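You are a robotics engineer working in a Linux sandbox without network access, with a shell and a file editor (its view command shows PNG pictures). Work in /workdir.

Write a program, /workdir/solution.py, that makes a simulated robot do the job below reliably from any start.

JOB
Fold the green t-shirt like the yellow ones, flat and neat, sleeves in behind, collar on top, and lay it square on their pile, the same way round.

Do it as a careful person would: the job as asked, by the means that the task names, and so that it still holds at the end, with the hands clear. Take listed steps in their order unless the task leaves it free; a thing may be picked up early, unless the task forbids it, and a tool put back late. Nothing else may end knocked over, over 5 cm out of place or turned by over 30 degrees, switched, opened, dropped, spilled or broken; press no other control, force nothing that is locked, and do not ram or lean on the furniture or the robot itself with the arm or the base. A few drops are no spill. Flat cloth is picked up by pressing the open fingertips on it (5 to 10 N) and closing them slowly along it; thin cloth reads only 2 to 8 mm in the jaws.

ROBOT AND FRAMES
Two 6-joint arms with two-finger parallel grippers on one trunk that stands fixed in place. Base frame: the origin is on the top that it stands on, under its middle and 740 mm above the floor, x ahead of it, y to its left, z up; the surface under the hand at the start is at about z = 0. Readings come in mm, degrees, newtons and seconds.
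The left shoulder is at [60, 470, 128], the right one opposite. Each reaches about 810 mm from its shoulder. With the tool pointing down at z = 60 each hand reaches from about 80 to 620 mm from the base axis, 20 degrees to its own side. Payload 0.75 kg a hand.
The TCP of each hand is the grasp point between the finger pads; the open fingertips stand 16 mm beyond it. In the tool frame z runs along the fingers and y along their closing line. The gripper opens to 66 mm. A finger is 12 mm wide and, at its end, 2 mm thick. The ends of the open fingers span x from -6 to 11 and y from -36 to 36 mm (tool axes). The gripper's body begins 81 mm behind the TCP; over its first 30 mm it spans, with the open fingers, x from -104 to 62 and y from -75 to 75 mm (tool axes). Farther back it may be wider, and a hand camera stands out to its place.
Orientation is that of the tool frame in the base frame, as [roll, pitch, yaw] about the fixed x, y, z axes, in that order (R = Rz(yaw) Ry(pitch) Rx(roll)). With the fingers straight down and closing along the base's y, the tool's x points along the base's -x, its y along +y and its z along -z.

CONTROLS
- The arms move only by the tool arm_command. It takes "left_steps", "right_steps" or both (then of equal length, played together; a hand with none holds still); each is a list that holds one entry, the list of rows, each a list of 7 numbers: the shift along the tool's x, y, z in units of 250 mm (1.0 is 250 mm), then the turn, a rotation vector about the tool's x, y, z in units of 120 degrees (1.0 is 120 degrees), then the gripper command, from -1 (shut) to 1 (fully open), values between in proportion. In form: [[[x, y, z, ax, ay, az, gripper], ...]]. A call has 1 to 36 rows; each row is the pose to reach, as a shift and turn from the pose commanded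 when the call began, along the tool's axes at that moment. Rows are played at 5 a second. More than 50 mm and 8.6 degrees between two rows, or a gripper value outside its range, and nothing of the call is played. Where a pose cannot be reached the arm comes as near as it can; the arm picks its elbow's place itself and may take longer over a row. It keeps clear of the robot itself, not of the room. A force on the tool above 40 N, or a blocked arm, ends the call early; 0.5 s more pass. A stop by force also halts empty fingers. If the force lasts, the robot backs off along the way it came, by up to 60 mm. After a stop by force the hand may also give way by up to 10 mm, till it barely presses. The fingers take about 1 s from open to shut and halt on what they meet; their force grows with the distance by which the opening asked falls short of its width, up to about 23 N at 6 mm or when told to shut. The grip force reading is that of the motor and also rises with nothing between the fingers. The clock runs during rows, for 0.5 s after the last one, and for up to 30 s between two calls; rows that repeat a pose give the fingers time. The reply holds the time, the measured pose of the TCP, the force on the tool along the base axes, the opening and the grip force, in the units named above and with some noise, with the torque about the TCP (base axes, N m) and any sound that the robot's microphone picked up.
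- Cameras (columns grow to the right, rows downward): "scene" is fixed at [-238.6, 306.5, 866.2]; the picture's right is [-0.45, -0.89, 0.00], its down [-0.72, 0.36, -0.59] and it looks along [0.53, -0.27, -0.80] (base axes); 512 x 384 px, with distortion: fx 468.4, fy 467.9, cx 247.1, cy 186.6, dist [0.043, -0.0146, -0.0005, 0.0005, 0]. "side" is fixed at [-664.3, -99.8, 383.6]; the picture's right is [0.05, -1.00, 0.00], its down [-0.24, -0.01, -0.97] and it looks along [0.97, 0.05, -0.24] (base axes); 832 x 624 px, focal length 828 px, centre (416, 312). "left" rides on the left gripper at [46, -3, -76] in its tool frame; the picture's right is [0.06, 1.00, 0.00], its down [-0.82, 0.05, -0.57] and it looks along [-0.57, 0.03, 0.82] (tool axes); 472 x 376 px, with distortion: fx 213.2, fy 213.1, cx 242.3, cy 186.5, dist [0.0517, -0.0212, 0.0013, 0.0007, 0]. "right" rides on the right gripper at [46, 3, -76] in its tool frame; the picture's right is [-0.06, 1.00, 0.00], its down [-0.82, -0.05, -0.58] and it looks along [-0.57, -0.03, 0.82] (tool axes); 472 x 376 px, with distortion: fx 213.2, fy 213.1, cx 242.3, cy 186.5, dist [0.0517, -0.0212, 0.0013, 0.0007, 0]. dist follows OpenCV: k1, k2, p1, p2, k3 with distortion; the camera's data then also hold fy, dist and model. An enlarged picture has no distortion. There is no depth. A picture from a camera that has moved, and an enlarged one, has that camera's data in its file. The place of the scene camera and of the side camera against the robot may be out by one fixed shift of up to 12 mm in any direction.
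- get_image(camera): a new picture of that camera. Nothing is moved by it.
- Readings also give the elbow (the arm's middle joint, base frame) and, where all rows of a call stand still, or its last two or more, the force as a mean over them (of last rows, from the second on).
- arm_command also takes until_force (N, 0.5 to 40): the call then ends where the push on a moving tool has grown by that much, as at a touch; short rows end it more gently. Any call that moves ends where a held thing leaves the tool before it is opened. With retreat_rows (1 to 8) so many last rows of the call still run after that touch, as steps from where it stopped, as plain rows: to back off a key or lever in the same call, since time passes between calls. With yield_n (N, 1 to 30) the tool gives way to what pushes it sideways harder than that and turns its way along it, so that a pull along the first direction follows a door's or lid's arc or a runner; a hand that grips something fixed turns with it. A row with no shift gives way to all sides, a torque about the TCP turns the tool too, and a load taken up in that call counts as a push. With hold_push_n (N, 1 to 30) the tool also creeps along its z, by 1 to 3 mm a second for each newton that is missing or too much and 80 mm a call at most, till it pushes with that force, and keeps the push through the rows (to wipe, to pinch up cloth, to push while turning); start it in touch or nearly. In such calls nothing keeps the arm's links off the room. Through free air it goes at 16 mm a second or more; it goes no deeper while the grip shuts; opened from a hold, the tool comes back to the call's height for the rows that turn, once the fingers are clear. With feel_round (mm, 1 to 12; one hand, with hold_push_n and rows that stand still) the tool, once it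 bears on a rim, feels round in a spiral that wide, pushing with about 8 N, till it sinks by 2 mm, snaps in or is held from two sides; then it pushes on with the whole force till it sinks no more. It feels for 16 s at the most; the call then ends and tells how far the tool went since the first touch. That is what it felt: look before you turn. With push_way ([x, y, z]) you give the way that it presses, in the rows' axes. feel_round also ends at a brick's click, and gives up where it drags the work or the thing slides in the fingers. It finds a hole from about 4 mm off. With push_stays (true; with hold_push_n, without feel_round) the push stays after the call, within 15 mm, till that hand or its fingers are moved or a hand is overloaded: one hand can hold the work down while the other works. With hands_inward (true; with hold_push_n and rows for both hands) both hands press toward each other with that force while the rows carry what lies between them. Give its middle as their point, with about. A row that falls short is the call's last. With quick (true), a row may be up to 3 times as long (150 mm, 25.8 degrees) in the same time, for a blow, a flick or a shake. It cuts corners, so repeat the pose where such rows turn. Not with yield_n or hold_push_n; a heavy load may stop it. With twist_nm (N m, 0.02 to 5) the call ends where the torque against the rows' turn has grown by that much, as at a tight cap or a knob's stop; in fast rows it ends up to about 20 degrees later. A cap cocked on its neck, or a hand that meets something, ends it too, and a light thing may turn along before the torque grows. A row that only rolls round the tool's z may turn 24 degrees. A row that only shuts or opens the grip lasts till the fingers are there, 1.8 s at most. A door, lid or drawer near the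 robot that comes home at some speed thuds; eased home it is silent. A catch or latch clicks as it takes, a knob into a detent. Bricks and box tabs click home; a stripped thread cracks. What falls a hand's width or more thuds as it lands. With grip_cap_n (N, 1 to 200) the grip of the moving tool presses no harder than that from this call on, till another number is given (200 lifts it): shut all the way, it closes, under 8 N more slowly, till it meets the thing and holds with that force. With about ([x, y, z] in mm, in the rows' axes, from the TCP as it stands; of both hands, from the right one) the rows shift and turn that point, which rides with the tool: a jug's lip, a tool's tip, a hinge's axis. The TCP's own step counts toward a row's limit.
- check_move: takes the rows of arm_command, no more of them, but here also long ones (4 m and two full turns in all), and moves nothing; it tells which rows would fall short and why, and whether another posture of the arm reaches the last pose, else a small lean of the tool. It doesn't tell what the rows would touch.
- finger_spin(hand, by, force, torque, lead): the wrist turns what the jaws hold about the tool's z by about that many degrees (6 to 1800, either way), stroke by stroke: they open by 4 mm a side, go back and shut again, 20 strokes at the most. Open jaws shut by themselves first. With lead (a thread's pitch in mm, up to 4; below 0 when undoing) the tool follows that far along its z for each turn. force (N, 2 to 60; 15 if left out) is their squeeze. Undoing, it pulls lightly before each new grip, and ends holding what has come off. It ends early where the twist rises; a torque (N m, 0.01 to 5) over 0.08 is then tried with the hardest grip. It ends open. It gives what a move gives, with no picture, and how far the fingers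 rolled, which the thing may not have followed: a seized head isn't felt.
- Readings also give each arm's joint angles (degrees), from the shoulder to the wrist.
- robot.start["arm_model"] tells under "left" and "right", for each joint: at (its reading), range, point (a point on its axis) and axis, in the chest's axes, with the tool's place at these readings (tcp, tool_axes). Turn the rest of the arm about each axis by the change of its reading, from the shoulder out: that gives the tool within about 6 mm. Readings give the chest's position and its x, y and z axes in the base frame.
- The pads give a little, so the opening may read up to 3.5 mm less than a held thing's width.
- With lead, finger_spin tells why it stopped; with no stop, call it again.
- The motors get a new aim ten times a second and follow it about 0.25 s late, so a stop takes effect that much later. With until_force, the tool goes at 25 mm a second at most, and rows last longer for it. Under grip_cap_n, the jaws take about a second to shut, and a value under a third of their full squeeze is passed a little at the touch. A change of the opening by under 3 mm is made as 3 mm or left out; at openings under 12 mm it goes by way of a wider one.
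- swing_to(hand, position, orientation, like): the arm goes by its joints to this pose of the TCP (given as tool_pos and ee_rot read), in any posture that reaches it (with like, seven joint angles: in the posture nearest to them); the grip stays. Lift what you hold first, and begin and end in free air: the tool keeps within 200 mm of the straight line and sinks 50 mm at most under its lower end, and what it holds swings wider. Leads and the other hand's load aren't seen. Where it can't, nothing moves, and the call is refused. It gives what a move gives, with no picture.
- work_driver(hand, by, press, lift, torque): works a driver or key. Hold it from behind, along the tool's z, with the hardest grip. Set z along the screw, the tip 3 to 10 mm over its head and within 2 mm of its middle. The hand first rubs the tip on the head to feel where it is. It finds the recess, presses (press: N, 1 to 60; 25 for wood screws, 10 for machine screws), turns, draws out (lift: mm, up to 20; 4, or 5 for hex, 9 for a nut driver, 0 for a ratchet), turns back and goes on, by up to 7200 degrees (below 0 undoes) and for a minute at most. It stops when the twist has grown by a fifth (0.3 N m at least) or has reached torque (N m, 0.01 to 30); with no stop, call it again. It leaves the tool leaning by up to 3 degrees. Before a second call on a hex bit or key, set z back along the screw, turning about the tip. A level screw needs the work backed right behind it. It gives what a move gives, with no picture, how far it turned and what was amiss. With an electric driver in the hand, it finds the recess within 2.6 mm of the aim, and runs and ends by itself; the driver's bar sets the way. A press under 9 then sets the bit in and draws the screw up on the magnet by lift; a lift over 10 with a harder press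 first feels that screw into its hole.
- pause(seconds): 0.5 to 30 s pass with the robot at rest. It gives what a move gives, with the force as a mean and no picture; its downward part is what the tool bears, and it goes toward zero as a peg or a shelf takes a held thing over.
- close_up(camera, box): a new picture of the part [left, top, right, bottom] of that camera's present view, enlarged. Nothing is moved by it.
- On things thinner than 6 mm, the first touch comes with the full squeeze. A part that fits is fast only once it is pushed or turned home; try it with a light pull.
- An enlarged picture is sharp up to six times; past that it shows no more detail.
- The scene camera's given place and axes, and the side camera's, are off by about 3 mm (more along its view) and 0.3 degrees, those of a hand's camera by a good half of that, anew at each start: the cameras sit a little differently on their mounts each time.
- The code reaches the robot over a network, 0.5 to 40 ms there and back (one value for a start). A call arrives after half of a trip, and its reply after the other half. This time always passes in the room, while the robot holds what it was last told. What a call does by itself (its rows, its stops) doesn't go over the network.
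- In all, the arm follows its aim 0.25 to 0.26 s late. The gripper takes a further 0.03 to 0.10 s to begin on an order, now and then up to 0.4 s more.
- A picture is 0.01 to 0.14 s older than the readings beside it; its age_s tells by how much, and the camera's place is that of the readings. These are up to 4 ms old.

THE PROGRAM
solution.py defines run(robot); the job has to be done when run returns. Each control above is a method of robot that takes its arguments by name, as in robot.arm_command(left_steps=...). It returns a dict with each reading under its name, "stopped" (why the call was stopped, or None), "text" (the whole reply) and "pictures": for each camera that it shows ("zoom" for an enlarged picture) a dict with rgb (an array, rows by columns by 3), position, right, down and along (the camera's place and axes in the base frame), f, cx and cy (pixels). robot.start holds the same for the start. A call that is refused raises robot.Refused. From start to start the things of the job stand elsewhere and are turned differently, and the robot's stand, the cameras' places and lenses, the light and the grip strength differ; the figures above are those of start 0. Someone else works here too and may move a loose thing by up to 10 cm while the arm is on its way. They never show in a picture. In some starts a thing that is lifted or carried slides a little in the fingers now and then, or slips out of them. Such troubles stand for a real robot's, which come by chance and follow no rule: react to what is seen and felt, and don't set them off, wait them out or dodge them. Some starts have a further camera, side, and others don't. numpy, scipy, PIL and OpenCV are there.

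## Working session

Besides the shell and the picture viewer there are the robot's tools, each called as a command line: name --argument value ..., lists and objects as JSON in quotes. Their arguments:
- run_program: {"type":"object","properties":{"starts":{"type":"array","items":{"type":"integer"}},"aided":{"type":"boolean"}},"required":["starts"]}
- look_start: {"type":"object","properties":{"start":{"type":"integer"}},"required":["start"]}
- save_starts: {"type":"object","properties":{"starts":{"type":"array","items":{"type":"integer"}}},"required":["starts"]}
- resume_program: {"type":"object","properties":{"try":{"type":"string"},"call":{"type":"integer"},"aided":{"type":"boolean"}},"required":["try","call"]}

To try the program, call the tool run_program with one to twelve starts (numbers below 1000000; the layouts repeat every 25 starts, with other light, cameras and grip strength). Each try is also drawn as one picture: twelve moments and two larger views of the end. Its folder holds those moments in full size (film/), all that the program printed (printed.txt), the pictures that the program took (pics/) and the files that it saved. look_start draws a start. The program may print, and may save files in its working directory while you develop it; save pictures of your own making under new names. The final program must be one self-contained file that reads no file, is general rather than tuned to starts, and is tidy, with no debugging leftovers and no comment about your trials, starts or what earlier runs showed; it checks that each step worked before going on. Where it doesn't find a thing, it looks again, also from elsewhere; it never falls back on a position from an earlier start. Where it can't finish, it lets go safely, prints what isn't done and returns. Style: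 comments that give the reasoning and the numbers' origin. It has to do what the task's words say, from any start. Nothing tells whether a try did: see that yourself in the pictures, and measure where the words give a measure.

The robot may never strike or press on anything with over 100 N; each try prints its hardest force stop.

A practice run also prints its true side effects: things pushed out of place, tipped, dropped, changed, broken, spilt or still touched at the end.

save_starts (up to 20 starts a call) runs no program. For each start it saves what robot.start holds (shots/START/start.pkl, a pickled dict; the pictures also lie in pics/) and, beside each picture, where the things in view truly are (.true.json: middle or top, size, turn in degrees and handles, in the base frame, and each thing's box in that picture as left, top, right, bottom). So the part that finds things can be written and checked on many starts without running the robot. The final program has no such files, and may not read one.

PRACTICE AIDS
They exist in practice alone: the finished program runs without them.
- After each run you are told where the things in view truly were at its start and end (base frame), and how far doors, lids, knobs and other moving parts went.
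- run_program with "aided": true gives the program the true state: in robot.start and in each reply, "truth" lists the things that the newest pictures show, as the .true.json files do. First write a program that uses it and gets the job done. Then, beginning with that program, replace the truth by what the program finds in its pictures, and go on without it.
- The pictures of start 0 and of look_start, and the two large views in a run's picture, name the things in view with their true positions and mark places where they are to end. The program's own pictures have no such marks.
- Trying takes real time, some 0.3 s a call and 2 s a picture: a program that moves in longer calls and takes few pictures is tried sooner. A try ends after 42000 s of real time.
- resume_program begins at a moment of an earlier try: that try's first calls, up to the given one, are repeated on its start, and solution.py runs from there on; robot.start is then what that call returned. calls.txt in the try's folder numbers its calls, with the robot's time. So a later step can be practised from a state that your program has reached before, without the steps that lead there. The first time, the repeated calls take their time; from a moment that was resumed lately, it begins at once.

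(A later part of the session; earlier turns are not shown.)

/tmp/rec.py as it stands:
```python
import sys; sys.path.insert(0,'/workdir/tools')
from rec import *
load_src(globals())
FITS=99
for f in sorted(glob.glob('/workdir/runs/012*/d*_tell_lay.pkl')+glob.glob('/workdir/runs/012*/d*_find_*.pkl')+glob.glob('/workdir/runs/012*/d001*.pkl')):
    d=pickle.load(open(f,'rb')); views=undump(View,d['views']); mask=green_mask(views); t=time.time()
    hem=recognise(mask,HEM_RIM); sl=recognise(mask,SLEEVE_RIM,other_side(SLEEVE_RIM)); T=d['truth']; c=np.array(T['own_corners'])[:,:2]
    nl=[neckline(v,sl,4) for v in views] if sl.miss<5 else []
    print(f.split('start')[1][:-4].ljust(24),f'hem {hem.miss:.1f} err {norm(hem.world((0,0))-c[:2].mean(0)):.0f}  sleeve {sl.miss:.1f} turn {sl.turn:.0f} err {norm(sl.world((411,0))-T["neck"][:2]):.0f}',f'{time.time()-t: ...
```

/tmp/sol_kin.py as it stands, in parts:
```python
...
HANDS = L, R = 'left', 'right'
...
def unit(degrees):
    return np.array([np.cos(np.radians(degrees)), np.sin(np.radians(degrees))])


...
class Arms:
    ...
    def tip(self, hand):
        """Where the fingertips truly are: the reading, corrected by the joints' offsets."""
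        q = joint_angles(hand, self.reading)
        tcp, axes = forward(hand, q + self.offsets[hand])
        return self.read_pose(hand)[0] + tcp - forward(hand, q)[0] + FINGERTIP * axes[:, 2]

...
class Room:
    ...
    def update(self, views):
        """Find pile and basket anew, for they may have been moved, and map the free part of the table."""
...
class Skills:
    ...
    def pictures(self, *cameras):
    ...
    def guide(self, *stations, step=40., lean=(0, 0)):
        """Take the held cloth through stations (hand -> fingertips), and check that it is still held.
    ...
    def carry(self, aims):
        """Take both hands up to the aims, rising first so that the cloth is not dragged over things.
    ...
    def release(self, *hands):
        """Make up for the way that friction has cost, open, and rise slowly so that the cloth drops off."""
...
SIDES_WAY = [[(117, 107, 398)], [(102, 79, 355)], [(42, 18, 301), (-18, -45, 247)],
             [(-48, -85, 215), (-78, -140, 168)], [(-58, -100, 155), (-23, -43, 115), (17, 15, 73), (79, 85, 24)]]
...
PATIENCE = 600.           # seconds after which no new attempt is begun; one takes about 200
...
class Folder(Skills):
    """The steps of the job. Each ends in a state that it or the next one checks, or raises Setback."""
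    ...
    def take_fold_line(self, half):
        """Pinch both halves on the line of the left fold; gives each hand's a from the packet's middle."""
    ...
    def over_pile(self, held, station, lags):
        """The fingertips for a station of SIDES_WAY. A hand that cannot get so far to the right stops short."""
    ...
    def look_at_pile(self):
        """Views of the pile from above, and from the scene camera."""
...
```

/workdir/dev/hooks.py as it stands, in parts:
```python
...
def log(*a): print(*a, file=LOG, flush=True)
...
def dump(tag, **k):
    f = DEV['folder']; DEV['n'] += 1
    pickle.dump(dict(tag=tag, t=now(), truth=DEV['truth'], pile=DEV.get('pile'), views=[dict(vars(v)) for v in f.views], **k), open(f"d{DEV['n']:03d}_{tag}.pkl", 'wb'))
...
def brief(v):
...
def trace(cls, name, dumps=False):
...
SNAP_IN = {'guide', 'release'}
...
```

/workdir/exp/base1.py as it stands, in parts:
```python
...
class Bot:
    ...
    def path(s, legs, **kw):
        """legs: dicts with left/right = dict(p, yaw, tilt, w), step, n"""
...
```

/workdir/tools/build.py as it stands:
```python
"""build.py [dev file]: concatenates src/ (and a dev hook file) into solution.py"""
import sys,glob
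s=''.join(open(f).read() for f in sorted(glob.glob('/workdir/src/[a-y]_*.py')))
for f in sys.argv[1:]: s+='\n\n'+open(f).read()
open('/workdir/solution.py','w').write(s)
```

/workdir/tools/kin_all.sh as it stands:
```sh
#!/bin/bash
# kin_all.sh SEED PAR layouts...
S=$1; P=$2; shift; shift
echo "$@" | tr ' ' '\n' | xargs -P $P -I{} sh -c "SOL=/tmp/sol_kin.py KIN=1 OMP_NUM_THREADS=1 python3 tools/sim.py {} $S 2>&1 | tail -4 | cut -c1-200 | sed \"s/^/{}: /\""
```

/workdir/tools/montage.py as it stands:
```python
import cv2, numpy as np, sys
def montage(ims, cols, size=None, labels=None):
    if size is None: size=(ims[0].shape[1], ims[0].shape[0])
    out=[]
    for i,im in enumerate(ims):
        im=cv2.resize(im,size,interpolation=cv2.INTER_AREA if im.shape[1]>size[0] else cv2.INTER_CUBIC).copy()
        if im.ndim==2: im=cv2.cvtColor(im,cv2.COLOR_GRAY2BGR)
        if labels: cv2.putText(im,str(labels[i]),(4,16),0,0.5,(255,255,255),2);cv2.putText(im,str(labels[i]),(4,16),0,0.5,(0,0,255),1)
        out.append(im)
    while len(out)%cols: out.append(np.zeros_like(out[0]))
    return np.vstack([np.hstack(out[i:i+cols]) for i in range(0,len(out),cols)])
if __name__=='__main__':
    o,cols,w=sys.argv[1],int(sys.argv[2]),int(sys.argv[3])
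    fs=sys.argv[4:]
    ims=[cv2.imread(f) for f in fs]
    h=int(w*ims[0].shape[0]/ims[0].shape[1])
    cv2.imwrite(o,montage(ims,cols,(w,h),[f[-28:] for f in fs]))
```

```bash
cd /workdir; cat > dev/b30.py <<'E'
# ---- batch variant: lay the hanging half fold on the pile in six ways, lifting it between them
CAP = 7300; PATIENCE = 215
ORDER = [802, 805, 806, 816, 819, 823, 808, 1009, 1010, 1014, 1018, 812]
HEAD = [[(117, 107, 398)], [(102, 79, 355)]]
BACK = [(-23, -45, 115), (17, 12, 73), (79, 80, 24)]
WAYS = {'cur': HEAD + [[(42, 18, 301), (-18, -45, 247)], [(-48, -85, 215), (-78, -140, 168)], [(-58, -100, 155)] + BACK],
        'arc': HEAD + [[(42, 18, 301), (-18, -40, 252)], [(-48, -100, 230), (-75, -152, 196), (-80, -152, 164)], [(-58, -102, 153)] + BACK],
        'shift': HEAD + [[(42, 8, 301), (-18, -65, 247)], [(-48, -108, 215), (-78, -152, 168)], [(-58, -108, 155)] + BACK]}
TRIALS = [('cur', 0), ('arc', 1), ('shift', 0), ('cur', 1), ('arc', 0), ('shift', 1)]
def shot(f, tag, cams, **k):
    f.views = []
    for c in cams:
        with contextlib.suppress(Exception): f.views += f.pictures(c)
    dump(tag, room_pile=dict(vars(f.room.pile)), poses={h: vars(p) for h, p in f.arms.pose.items()}, tips={h: f.arms.tip(h) for h in HANDS}, **k)
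def fold_onto_pile(self, half):
    global SNAP_IN
    self.room.update(self.look_at_pile())
    pile, held = self.room.pile, self.take_fold_line(half); zero = dict.fromkeys(HANDS, 0); SNAP_IN = set()
    self.carry(self.over_pile(held, SIDES_WAY[0][0], zero))
    k = ORDER.index(START) if START in ORDER else 0
    for n in range(6):
        name, leaning = TRIALS[(k + n) % 6]; way = WAYS[name]; log('TRIAL', n, name, leaning)
        if n: self.guide(*(self.over_pile(held, s, zero) for s in ((85, 85, 130), (100, 95, 280), SIDES_WAY[0][0])), step=40)
        for i, leg in enumerate(way[1:]):
            lags = self.lags(); lean = 45 * unit(pile.turn - 90) * (leg is way[-1] or leaning)
            self.guide(*(self.over_pile(held, station, lags) for station in leg), step=27, lean=lean)
            log('POSES', brief(self.arms.pose))
            if i: shot(self, f'way_{n}_{name}{leaning}_{i}', ('scene', 'side') + HANDS * (i == 3))
        if time.time() - T0 > CAP - 800: break
    self.release(*HANDS)
Folder.fold_onto_pile = fold_onto_pile; trace(Folder, 'fold_onto_pile')
_check = Folder.check_packet
def _last_check(self):
    try: _check(self)
    except Setback as e: log('WOULD FAIL', e)
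Folder.check_packet = _last_check
E
python3 tools/build.py dev/hooks.py dev/b30.py; cp solution.py /tmp/sol_kin.py; python3 tools/build.py; (time bash tools/kin_all.sh 0 2 10 24 18 5) 2>&1 | cut -c1-220; grep -h "TRIAL\|POSES" /tmp/sim/0_start10/log.txt | tail -32 | cut -c1-170
python3 - <<'E'
import sys,glob,cv2; sys.path.insert(0,'/workdir/tools')
from montage import montage
ims=[]
for r in ('029_start1009','029_start1010','029_start1014','029_start1018','028_start812','028_start807','029_start1020','029_start1015'):
    for c in('scene','side'):
        im=cv2.imread(f'/workdir/runs/{r}/pics/000_{c}.png')
        if im is None: print(r,'no',c); continue
        im=cv2.resize(im,(480,360)); cv2.putText(im,r[9:]+c,(5,30),0,1,(255,255,255),2); ims.append(im)
cv2.imwrite('/workdir/view/sheet.jpg',montage(ims,4,(480,360)))
E
```

```text
10: The shirt lies folded on the pile.
10: 10 0 robot s 236 real 74 extent on pile [-114.  -93.] [113.  93.] neck [101.  20.] hems [[74.0, 32.0], [74.0, -32.0]]
24: The shirt lies folded on the pile.
24: 24 0 robot s 236 real 80 extent on pile [-114.  -93.] [113.  93.] neck [101.  20.] hems [[74.0, 32.0], [74.0, -32.0]]
18: The shirt lies folded on the pile.
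18: 18 0 robot s 233 real 82 extent on pile [-114.  -93.] [113.  93.] neck [101.  20.] hems [[74.0, 32.0], [74.0, -32.0]]
5: The shirt lies folded on the pile.
5: 5 0 robot s 241 real 81 extent on pile [-114.  -93.] [113.  93.] neck [101.  20.] hems [[74.0, 32.0], [74.0, -32.0]]

real	2m46.278s
user	5m5.513s
sys	0m5.363s
        POSES {left:P([323. 124.  55.],y-80,l[  9. -12.]),right:P([ 374. -190.   55.],y100,l[11. 10.])} TIPS [323. 124.  55.] [ 374. -190.   55.]
            POSES {left:P([490.  94.  32.],y10,l[0. 0.]),right:P([336.  73.  32.],y10,l[20.  3.])} TIPS [490.  94.  32.] [336.  73.  32.]
TRIAL 0 cur 0
POSES {left:P([252. -25. 397.],y19,l[ 11. -28.]),right:P([ 92. -74. 397.],y19,l[ 9. 12.])}
POSES {left:P([ 270. -143.  289.],y21,l[ 15. -43.]),right:P([ 112. -196.  289.],y21,l[10. 11.])}
POSES {left:P([ 275. -203.  210.],y33,l[ 14. -43.]),right:P([ 132. -289.  210.],y33,l[12.  9.])}
POSES {left:P([256. -47.  66.],y11,l[ 16. -42.]),right:P([ 91. -73.  66.],y11,l[12. -8.])}
TRIAL 1 arc 1
POSES {left:P([252. -25. 397.],y19,l[ 16. -42.]),right:P([ 92. -74. 397.],y19,l[14.  6.])}
POSES {left:P([ 271. -143.  294.],y19,l[ 15. -43.]),right:P([ 111. -191.  294.],y19,l[ 23. -19.])}
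POSES {left:P([ 273. -206.  206.],y37,l[ 14. -43.]),right:P([ 136. -301.  206.],y37,l[ 18. -24.])}
POSES {left:P([256. -47.  66.],y11,l[ 16. -42.]),right:P([ 91. -73.  66.],y11,l[12. -8.])}
TRIAL 2 shift 0
POSES {left:P([252. -25. 397.],y19,l[ 11. -28.]),right:P([ 92. -74. 397.],y19,l[ 9. 12.])}
POSES {left:P([ 268. -144.  289.],y28,l[ 14. -43.]),right:P([ 117. -215.  289.],y28,l[10. 11.])}
POSES {left:P([ 272. -204.  210.],y38,l[ 14. -43.]),right:P([ 136. -300.  210.],y38,l[12.  9.])}
POSES {left:P([256. -47.  66.],y11,l[ 16. -42.]),right:P([ 91. -73.  66.],y11,l[12. -8.])}
TRIAL 3 cur 1
POSES {left:P([252. -25. 397.],y19,l[ 16. -42.]),right:P([ 92. -74. 397.],y19,l[14.  6.])}
POSES {left:P([ 270. -143.  289.],y21,l[ 15. -43.]),right:P([ 112. -196.  289.],y21,l[ 23. -20.])}
POSES {left:P([ 275. -203.  210.],y33,l[ 14. -43.]),right:P([ 132. -289.  210.],y33,l[ 19. -24.])}
POSES {left:P([256. -47.  66.],y11,l[ 16. -42.]),right:P([ 91. -73.  66.],y11,l[12. -8.])}
TRIAL 4 arc 0
POSES {left:P([252. -25. 397.],y19,l[ 11. -28.]),right:P([ 92. -74. 397.],y19,l[ 9. 12.])}
POSES {left:P([ 271. -143.  294.],y19,l[ 15. -43.]),right:P([ 111. -191.  294.],y19,l[10. 11.])}
POSES {left:P([ 273. -206.  206.],y37,l[ 14. -43.]),right:P([ 136. -301.  206.],y37,l[0. 0.])}
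POSES {left:P([256. -47.  66.],y11,l[ 16. -42.]),right:P([ 91. -73.  66.],y11,l[12. -8.])}
TRIAL 5 shift 1
POSES {left:P([252. -25. 397.],y19,l[ 16. -42.]),right:P([ 92. -74. 397.],y19,l[14.  6.])}
POSES {left:P([ 268. -144.  289.],y28,l[ 14. -43.]),right:P([ 117. -215.  289.],y28,l[ 22. -20.])}
POSES {left:P([ 272. -204.  210.],y38,l[ 14. -43.]),right:P([ 136. -300.  210.],y38,l[ 18. -24.])}
POSES {left:P([256. -47.  66.],y11,l[ 16. -42.]),right:P([ 91. -73.  66.],y11,l[12. -8.])}
```

View /workdir/view/sheet.jpg

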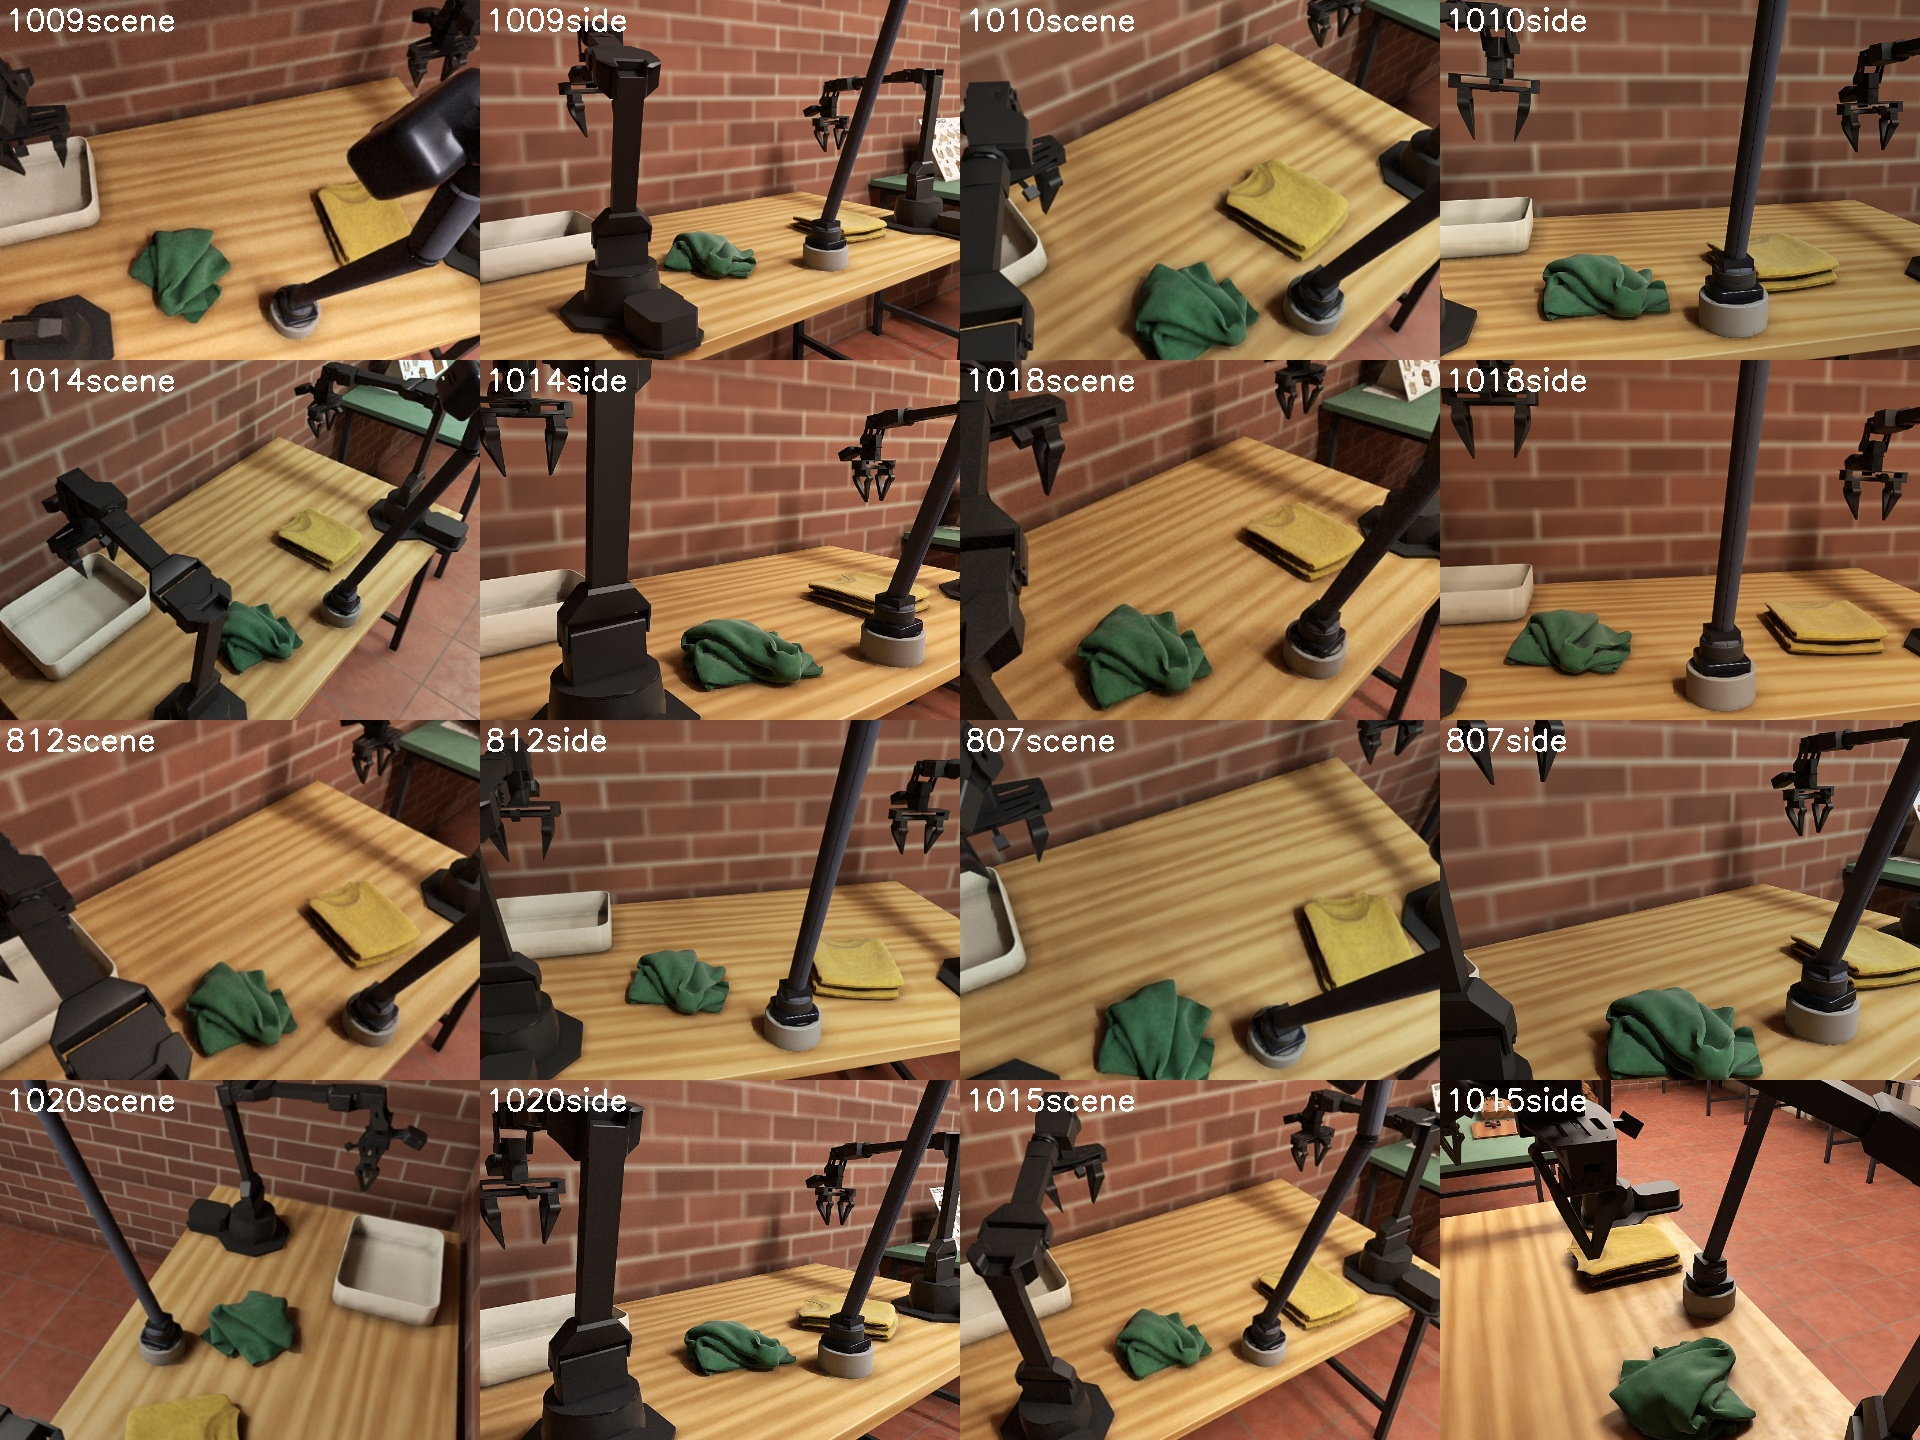

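```bash
cd /workdir; ls dev/b30.py; diff -r /tmp/src_029b src | head -120; md5sum solution.py; ls runs | tail -3
```

```text
dev/b30.py
diff -r /tmp/src_029b/f_room.py src/f_room.py
12c12,13
< REACH, LONG_REACH, NEAREST = 610., 700., 185.
---
> REACH, LONG_REACH = 610., 700.
> NEAREST, OVERHEAD = 185., 125.    # how near to its shoulder it gets: on the table, and high above its turret
75c76
<     def place(self, outline, visits, headings, curtain=None):
---
>     def place(self, outline, visits, headings, ways=None):
78,79c79,80
<         A visit is a hand, a point in the outline's frame and that hand's reach there. The curtain
<         (hand -> point) is where the cloth hangs down before it is laid, between mast and wall.
---
>         A visit is a hand, a point in the outline's frame and that hand's reach there. The ways (hand ->
>         points) lead down to the table; where they begin, the cloth must hang free between mast and wall.
90,91c91,92
<             if curtain:
<                 hanging = origins[:, None] + placed(along(list(curtain.values()), 30), 0, turn)
---
>             if ways:
>                 hanging = origins[:, None] + placed(along([way[0] for way in ways.values()], 30), 0, turn)
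93,96c94,98
<                 for hand, point in curtain.items():
<                     top = origins + placed(point, 0, turn)
<                     out = norm(top - SHOULDER[hand][:2])
<                     margins += [2 * (LONG_REACH - out), 2 * (out - 120), 2 * (self.far - 25 - top[:, 0])]
---
>                 for hand, way in ways.items():
>                     passed = origins[:, None] + placed(way, 0, turn)
>                     out = norm(passed - SHOULDER[hand][:2])
>                     margins += [2 * (LONG_REACH - out[:, 0]), 2 * (self.far - 25 - passed[:, 0, 0]),
>                                 2 * (out - np.linspace(OVERHEAD, NEAREST, len(way))).min(1)]
diff -r /tmp/src_029b/g_skills.py src/g_skills.py
279c279
<         for part, rise in ((.1, .35), (.35, .75), (.7, .95), (1, 1)):
---
>         for part, rise in ((.1, .35), (.35, .75), (.7, .95)):
282a283,286
>             for hand in HANDS:    # a hand cannot pass over its own shoulder, so both give way inward
>                 ahead, aside = middle + SIDE[hand] * half - SHOULDER[hand][:2]
>                 if abs(ahead) < OVERHEAD:
>                     middle[1] -= SIDE[hand] * max(np.sqrt(OVERHEAD ** 2 - ahead ** 2) + SIDE[hand] * aside, 0)
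284c288
<         self.guide(*stations, step=45)
---
>         self.guide(*stations, aims, step=45)
diff -r /tmp/src_029b/h_shirt.py src/h_shirt.py
68c68
< def corner_toward(direction, near, radius):
---
> def corner_toward(direction, near, radius, inset=INSET):
77c77
<         return tip - INSET * unit(outward), outward
---
>         return tip - inset * unit(outward), outward
diff -r /tmp/src_029b/i_job.py src/i_job.py
80c80,81
<                 self.pinch({hand: corner_toward(heading(corner - middle), corner, 35)})
---
>                 # Little of a corner shows in a heap, so the 12 mm wide fingers keep close to its tip.
>                 self.pinch({hand: corner_toward(heading(corner - middle), corner, 35, inset=9.5)})
93,96c94,98
<         lie = self.room.place(np.array([(-260, -120), (20, -60), (20, 60), (-260, 120)]),
<                               [(h, (0, 0), REACH - 40) for h in HANDS] + [(R, (-150, 0), 590)], range(45, 136, 15))
<         self.hoist(R, lie.world((-150, 0)))
<         self.guide({R: at(lie.world((-150, 0)), 150)}, {R: at(lie.origin, 15)}, step=35)
---
>         lie = self.room.place(np.array([(-350, -100), (20, -60), (20, 60), (-350, 100)]),
>                               [(h, (0, 0), REACH - 40) for h in HANDS] + [(R, (-260, 0), 590)], range(45, 136, 15))
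>         # Half of the shirt is heaped up; the rest is drawn out, so that the sleeve lies on the bare table.
>         self.hoist(R, lie.world((-260, 0)))
>         self.guide({R: at(lie.world((-260, 0)), 260)}, {R: at(lie.origin, 15)}, step=35)
116c118
<         for _ in range(3):
---
>         for _ in range(5):
138,142c140,144
<         first, last = ({h: np.array([a, SIDE[h] * span / 2]) for h in HANDS} for a in (start, end))
<         visits = visits + [(h, last[h], LONG_REACH) for h in HANDS]
<         lie = self.room.place(np.vstack([outline, other_side(np.array(outline))]), visits, headings, first)
<         self.carry({h: at(lie.world(first[h]), depth + 45) for h in HANDS})
<         self.guide({h: at(lie.world(last[h]), 15) for h in HANDS}, step=35)
---
>         ways = {h: np.array([(a, SIDE[h] * span / 2) for a in np.linspace(start, end, 6)]) for h in HANDS}
>         visits = visits + [(h, ways[h][-1], LONG_REACH) for h in HANDS]
>         lie = self.room.place(np.vstack([outline, other_side(np.array(outline))]), visits, headings, ways)
>         self.carry({h: at(lie.world(ways[h][0]), depth + 45) for h in HANDS})
>         self.guide({h: at(lie.world(ways[h][-1]), 15) for h in HANDS}, step=35)
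803f2564fc342a9c1559f56c723a2ee4  solution.py
029_start1018
029_start1020
029_start1021
```

```bash
cd /workdir; python3 tools/build.py dev/hooks.py dev/b30.py; python3 -c "import ast;ast.parse(open('solution.py').read())"; wc -l solution.py
```

```text
1741 solution.py
```

run_program --starts '[802,805,806,816,819,823,808,1009,1010,1014,1018,812]' --aided true

```text
start 802: the program ran to its end; ended at 278 s after 237 calls; force stops 0; side effects: none; picture: runs/030_start802/film.png
truly, at the start (base frame, mm): green t-shirt middle [202.0, 30.0, 22.0], its own corners (two of the hem, then the upper outer ends) [[226.0, -20.0, 3.0], [196.0, 34.0, 2.0], [264.0, 63.0, 1.0], [88.0, -16.0, 2.0]], the middle of its top edge [167.0, 75.0, 2.0], 22% lying open; folded yellow t-shirt middle [184.0, -238.0, 31.0], turned -99.0 degrees; folded yellow t-shirt middle [182.0, -240.0, 10.0], turned -102.0 degrees; shallow washing basket middle [500.0, 370.0, 35.0], turned -90.0 degrees
truly, at the end (base frame, mm): green t-shirt middle [182.0, -246.0, 54.0], its own corners (two of the hem, then the upper outer ends) [[247.0, -239.0, 47.0], [249.0, -275.0, 55.0], [271.0, -246.0, 47.0], [178.0, -276.0, 60.0]], the middle of its top edge [291.0, -254.0, 43.0], 31% lying open; folded yellow t-shirt middle [185.0, -237.0, 31.0], turned -99.0 degrees; folded yellow t-shirt middle [183.0, -239.0, 10.0], turned -101.0 degrees

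start 805: the program ran to its end; ended at 389 s after 337 calls; force stops 0; side effects: school tee is still touched; picture: runs/030_start805/film.png
truly, at the start (base frame, mm): green t-shirt middle [165.0, 165.0, 22.0], its own corners (two of the hem, then the upper outer ends) [[184.0, 112.0, 3.0], [160.0, 169.0, 2.0], [230.0, 191.0, 1.0], [47.0, 132.0, 2.0]], the middle of its top edge [135.0, 214.0, 2.0], 22% lying open; shallow washing basket middle [450.0, 420.0, 35.0], turned -90.0 degrees; folded yellow t-shirt middle [78.0, -233.0, 31.0], turned -68.0 degrees; folded yellow t-shirt middle [75.0, -231.0, 10.0], turned -70.0 degrees
truly, at the end (base frame, mm): green t-shirt middle [163.0, -44.0, 290.0], its own corners (two of the hem, then the upper outer ends) [[184.0, -197.0, 77.0], [181.0, 98.0, 90.0], [146.0, 172.0, 402.0], [147.0, -313.0, 391.0]], the middle of its top edge [141.0, -30.0, 332.0], 16% lying open; folded yellow t-shirt middle [78.0, -233.0, 31.0], turned -68.0 degrees; folded yellow t-shirt middle [75.0, -231.0, 10.0], turned -70.0 degrees
Setback: the shoulders did not come to lie flat.

start 806: the program ran to its end; ended at 309 s after 264 calls; force stops 0; side effects: none; picture: runs/030_start806/film.png
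truly, at the start (base frame, mm): green t-shirt middle [141.0, 182.0, 22.0], its own corners (two of the hem, then the upper outer ends) [[167.0, 133.0, 3.0], [135.0, 186.0, 2.0], [202.0, 218.0, 1.0], [28.0, 133.0, 2.0]], the middle of its top edge [104.0, 226.0, 2.0], 22% lying open; shallow washing basket middle [500.0, 470.0, 35.0], turned -90.0 degrees; folded yellow t-shirt middle [111.0, -215.0, 31.0], turned -67.0 degrees; folded yellow t-shirt middle [108.0, -213.0, 10.0], turned -70.0 degrees
truly, at the end (base frame, mm): green t-shirt middle [105.0, -223.0, 53.0], its own corners (two of the hem, then the upper outer ends) [[180.0, -151.0, 43.0], [145.0, -205.0, 47.0], [117.0, -192.0, 43.0], [144.0, -224.0, 51.0]], the middle of its top edge [221.0, -166.0, 46.0], 32% lying open; shallow washing basket middle [500.0, 470.0, 35.0], turned -90.0 degrees; folded yellow t-shirt middle [111.0, -215.0, 31.0], turned -67.0 degrees; folded yellow t-shirt middle [108.0, -213.0, 10.0], turned -70.0 degrees
The shirt lies folded on the pile.

start 816: the program ran to its end; ended at 300 s after 250 calls; force stops 0; side effects: school tee is still touched; picture: runs/030_start816/film.png
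truly, at the start (base frame, mm): green t-shirt middle [200.0, 2.0, 22.0], its own corners (two of the hem, then the upper outer ends) [[218.0, -50.0, 3.0], [195.0, 7.0, 2.0], [266.0, 28.0, 1.0], [81.0, -28.0, 2.0]], the middle of its top edge [171.0, 52.0, 2.0], 22% lying open; shallow washing basket middle [500.0, 370.0, 35.0], turned -90.0 degrees; folded yellow t-shirt middle [134.0, -237.0, 31.0], turned -109.0 degrees; folded yellow t-shirt middle [132.0, -231.0, 10.0], turned -111.0 degrees
truly, at the end (base frame, mm): green t-shirt middle [132.0, -242.0, 51.0], its own corners (two of the hem, then the upper outer ends) [[209.0, -238.0, 44.0], [200.0, -294.0, 47.0], [200.0, -243.0, 42.0], [129.0, -267.0, 53.0]], the middle of its top edge [254.0, -272.0, 40.0], 32% lying open; folded yellow t-shirt middle [134.0, -237.0, 31.0], turned -109.0 degrees; folded yellow t-shirt middle [132.0, -231.0, 10.0], turned -111.0 degrees; shallow washing basket middle [500.0, 370.0, 35.0], turned -90.0 degrees

start 819: the program ran to its end; ended at 304 s after 264 calls; force stops 0; side effects: none; picture: runs/030_start819/film.png
truly, at the start (base frame, mm): green t-shirt middle [215.0, 237.0, 22.0], its own corners (two of the hem, then the upper outer ends) [[239.0, 187.0, 3.0], [209.0, 241.0, 2.0], [277.0, 271.0, 1.0], [101.0, 191.0, 2.0]], the middle of its top edge [179.0, 282.0, 2.0], 22% lying open; shallow washing basket middle [500.0, 520.0, 35.0], turned -90.0 degrees; folded yellow t-shirt middle [217.0, -245.0, 31.0], turned -87.0 degrees; folded yellow t-shirt middle [217.0, -241.0, 10.0], turned -90.0 degrees
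truly, at the end (base frame, mm): green t-shirt middle [225.0, -251.0, 54.0], its own corners (two of the hem, then the upper outer ends) [[303.0, -215.0, 44.0], [305.0, -248.0, 45.0], [282.0, -241.0, 43.0], [231.0, -283.0, 61.0]], the middle of its top edge [336.0, -228.0, 37.0], 29% lying open; folded yellow t-shirt middle [217.0, -245.0, 31.0], turned -87.0 degrees; folded yellow t-shirt middle [217.0, -241.0, 10.0], turned -90.0 degrees; shallow washing basket middle [500.0, 520.0, 35.0], turned -90.0 degrees

start 823: the program ran to its end; ended at 302 s after 246 calls; force stops 0; side effects: none; picture: runs/030_start823/film.png
truly, at the start (base frame, mm): green t-shirt middle [124.0, 139.0, 22.0], its own corners (two of the hem, then the upper outer ends) [[145.0, 88.0, 3.0], [119.0, 144.0, 2.0], [188.0, 169.0, 1.0], [8.0, 100.0, 2.0]], the middle of its top edge [91.0, 187.0, 2.0], 22% lying open; shallow washing basket middle [400.0, 420.0, 35.0], turned -90.0 degrees; folded yellow t-shirt middle [106.0, -224.0, 31.0], turned -107.0 degrees; folded yellow t-shirt middle [105.0, -219.0, 10.0], turned -110.0 degrees
truly, at the end (base frame, mm): green t-shirt middle [98.0, -230.0, 52.0], its own corners (two of the hem, then the upper outer ends) [[174.0, -228.0, 46.0], [147.0, -259.0, 47.0], [166.0, -218.0, 43.0], [106.0, -265.0, 56.0]], the middle of its top edge [219.0, -252.0, 43.0], 32% lying open; folded yellow t-shirt middle [106.0, -223.0, 31.0], turned -107.0 degrees; folded yellow t-shirt middle [105.0, -219.0, 10.0], turned -110.0 degrees; shallow washing basket middle [400.0, 420.0, 35.0], turned -90.0 degrees

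start 808: the program ran to its end; ended at 303 s after 249 calls; force stops 0; side effects: school tee is still touched; picture: runs/030_start808/film.png
truly, at the start (base frame, mm): green t-shirt middle [147.0, 140.0, 22.0], its own corners (two of the hem, then the upper outer ends) [[150.0, 84.0, 3.0], [143.0, 146.0, 2.0], [217.0, 147.0, 1.0], [24.0, 141.0, 2.0]], the middle of its top edge [131.0, 195.0, 2.0], 22% lying open; shallow washing basket middle [500.0, 470.0, 35.0], turned -90.0 degrees; folded yellow t-shirt middle [144.0, -177.0, 31.0], turned -99.0 degrees; folded yellow t-shirt middle [143.0, -179.0, 10.0], turned -102.0 degrees
truly, at the end (base frame, mm): green t-shirt middle [132.0, -183.0, 52.0], its own corners (two of the hem, then the upper outer ends) [[219.0, -170.0, 44.0], [180.0, -194.0, 51.0], [194.0, -175.0, 48.0], [157.0, -212.0, 48.0]], the middle of its top edge [253.0, -197.0, 43.0], 31% lying open; folded yellow t-shirt middle [144.0, -177.0, 31.0], turned -99.0 degrees; folded yellow t-shirt middle [143.0, -179.0, 10.0], turned -102.0 degrees; shallow washing basket middle [500.0, 470.0, 35.0], turned -90.0 degrees

start 1009: the program ran to its end; ended at 288 s after 254 calls; force stops 0; side effects: none; picture: runs/030_start1009/film.png
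truly, at the start (base frame, mm): green t-shirt middle [164.0, 206.0, 22.0], its own corners (two of the hem, then the upper outer ends) [[165.0, 150.0, 3.0], [160.0, 212.0, 2.0], [234.0, 211.0, 1.0], [41.0, 211.0, 2.0]], the middle of its top edge [150.0, 262.0, 2.0], 22% lying open; shallow washing basket middle [450.0, 520.0, 35.0], turned -90.0 degrees; folded yellow t-shirt middle [166.0, -239.0, 31.0], turned -94.0 degrees; folded yellow t-shirt middle [164.0, -239.0, 10.0], turned -97.0 degrees
truly, at the end (base frame, mm): green t-shirt middle [162.0, -245.0, 53.0], its own corners (two of the hem, then the upper outer ends) [[240.0, -205.0, 43.0], [221.0, -265.0, 47.0], [231.0, -221.0, 43.0], [179.0, -273.0, 56.0]], the middle of its top edge [287.0, -238.0, 41.0], 32% lying open; folded yellow t-shirt middle [166.0, -238.0, 31.0], turned -94.0 degrees; folded yellow t-shirt middle [164.0, -239.0, 10.0], turned -97.0 degrees; shallow washing basket middle [450.0, 520.0, 35.0], turned -90.0 degrees

start 1010: the program ran to its end; ended at 288 s after 246 calls; force stops 0; side effects: none; picture: runs/030_start1010/film.png
truly, at the start (base frame, mm): green t-shirt middle [134.0, 182.0, 22.0], its own corners (two of the hem, then the upper outer ends) [[175.0, 145.0, 3.0], [127.0, 183.0, 2.0], [177.0, 237.0, 1.0], [47.0, 95.0, 2.0]], the middle of its top edge [83.0, 209.0, 2.0], 21% lying open; shallow washing basket middle [500.0, 470.0, 35.0], turned -90.0 degrees; folded yellow t-shirt middle [197.0, -137.0, 31.0], turned -81.0 degrees; folded yellow t-shirt middle [197.0, -128.0, 10.0], turned -84.0 degrees
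truly, at the end (base frame, mm): green t-shirt middle [189.0, -149.0, 52.0], its own corners (two of the hem, then the upper outer ends) [[275.0, -92.0, 43.0], [250.0, -144.0, 48.0], [263.0, -110.0, 43.0], [201.0, -170.0, 51.0]], the middle of its top edge [307.0, -122.0, 43.0], 31% lying open; folded yellow t-shirt middle [197.0, -137.0, 31.0], turned -81.0 degrees; folded yellow t-shirt middle [197.0, -128.0, 10.0], turned -84.0 degrees; shallow washing basket middle [500.0, 470.0, 35.0], turned -90.0 degrees

start 1014: the program ran to its end; ended at 295 s after 245 calls; force stops 0; side effects: school tee is still touched; picture: runs/030_start1014/film.png
truly, at the start (base frame, mm): green t-shirt middle [124.0, 218.0, 22.0], its own corners (two of the hem, then the upper outer ends) [[154.0, 171.0, 3.0], [118.0, 221.0, 2.0], [181.0, 259.0, 1.0], [16.0, 159.0, 2.0]], the middle of its top edge [83.0, 259.0, 2.0], 22% lying open; shallow washing basket middle [500.0, 470.0, 35.0], turned -90.0 degrees; folded yellow t-shirt middle [205.0, -200.0, 31.0], turned -90.0 degrees; folded yellow t-shirt middle [204.0, -198.0, 10.0], turned -93.0 degrees
truly, at the end (base frame, mm): green t-shirt middle [198.0, -209.0, 51.0], its own corners (two of the hem, then the upper outer ends) [[282.0, -178.0, 43.0], [251.0, -223.0, 47.0], [258.0, -190.0, 43.0], [220.0, -241.0, 53.0]], the middle of its top edge [320.0, -196.0, 42.0], 32% lying open; folded yellow t-shirt middle [205.0, -199.0, 31.0], turned -90.0 degrees; folded yellow t-shirt middle [204.0, -197.0, 10.0], turned -93.0 degrees; shallow washing basket middle [500.0, 470.0, 35.0], turned -90.0 degrees

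start 1018: the program ran to its end; ended at 299 s after 250 calls; force stops 0; side effects: none; picture: runs/030_start1018/film.png
truly, at the start (base frame, mm): green t-shirt middle [205.0, 216.0, 22.0], its own corners (two of the hem, then the upper outer ends) [[233.0, 168.0, 3.0], [199.0, 219.0, 2.0], [263.0, 255.0, 1.0], [95.0, 161.0, 2.0]], the middle of its top edge [165.0, 258.0, 2.0], 22% lying open; folded yellow t-shirt middle [206.0, -258.0, 31.0], turned -96.0 degrees; folded yellow t-shirt middle [204.0, -260.0, 10.0], turned -99.0 degrees; shallow washing basket middle [500.0, 470.0, 35.0], turned -90.0 degrees
truly, at the end (base frame, mm): green t-shirt middle [482.0, 44.0, 7.0], its own corners (two of the hem, then the upper outer ends) [[315.0, -158.0, 10.0], [533.0, -161.0, 1.0], [495.0, 146.0, 1.0], [300.0, 176.0, 6.0]], the middle of its top edge [546.0, 220.0, 2.0], 71% lying open; folded yellow t-shirt middle [206.0, -258.0, 31.0], turned -96.0 degrees; shallow washing basket middle [500.0, 470.0, 35.0], turned -90.0 degrees; folded yellow t-shirt middle [204.0, -260.0, 10.0], turned -99.0 degrees
Setback: the right hand has lost the cloth.
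Setback: the hem did not come to lie open.
Setback: a corner of the shirt is not where it should be.
Not done: the shirt is not neatly folded and stacked, for a corner of the shirt is not where it should be.

start 812: the program ran to its end; ended at 275 s after 236 calls; force stops 0; side effects: school tee is still touched; picture: runs/030_start812/film.png
truly, at the start (base frame, mm): green t-shirt middle [195.0, 180.0, 22.0], its own corners (two of the hem, then the upper outer ends) [[223.0, 132.0, 3.0], [189.0, 183.0, 2.0], [253.0, 219.0, 1.0], [85.0, 124.0, 2.0]], the middle of its top edge [155.0, 222.0, 2.0], 22% lying open; shallow washing basket middle [500.0, 470.0, 35.0], turned -90.0 degrees; folded yellow t-shirt middle [179.0, -202.0, 31.0], turned -105.0 degrees; folded yellow t-shirt middle [177.0, -199.0, 10.0], turned -108.0 degrees
truly, at the end (base frame, mm): green t-shirt middle [174.0, -207.0, 54.0], its own corners (two of the hem, then the upper outer ends) [[268.0, -174.0, 52.0], [237.0, -237.0, 48.0], [227.0, -199.0, 46.0], [181.0, -241.0, 51.0]], the middle of its top edge [290.0, -221.0, 43.0], 30% lying open; folded yellow t-shirt middle [179.0, -201.0, 31.0], turned -105.0 degrees; folded yellow t-shirt middle [177.0, -199.0, 10.0], turned -107.0 degrees
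```

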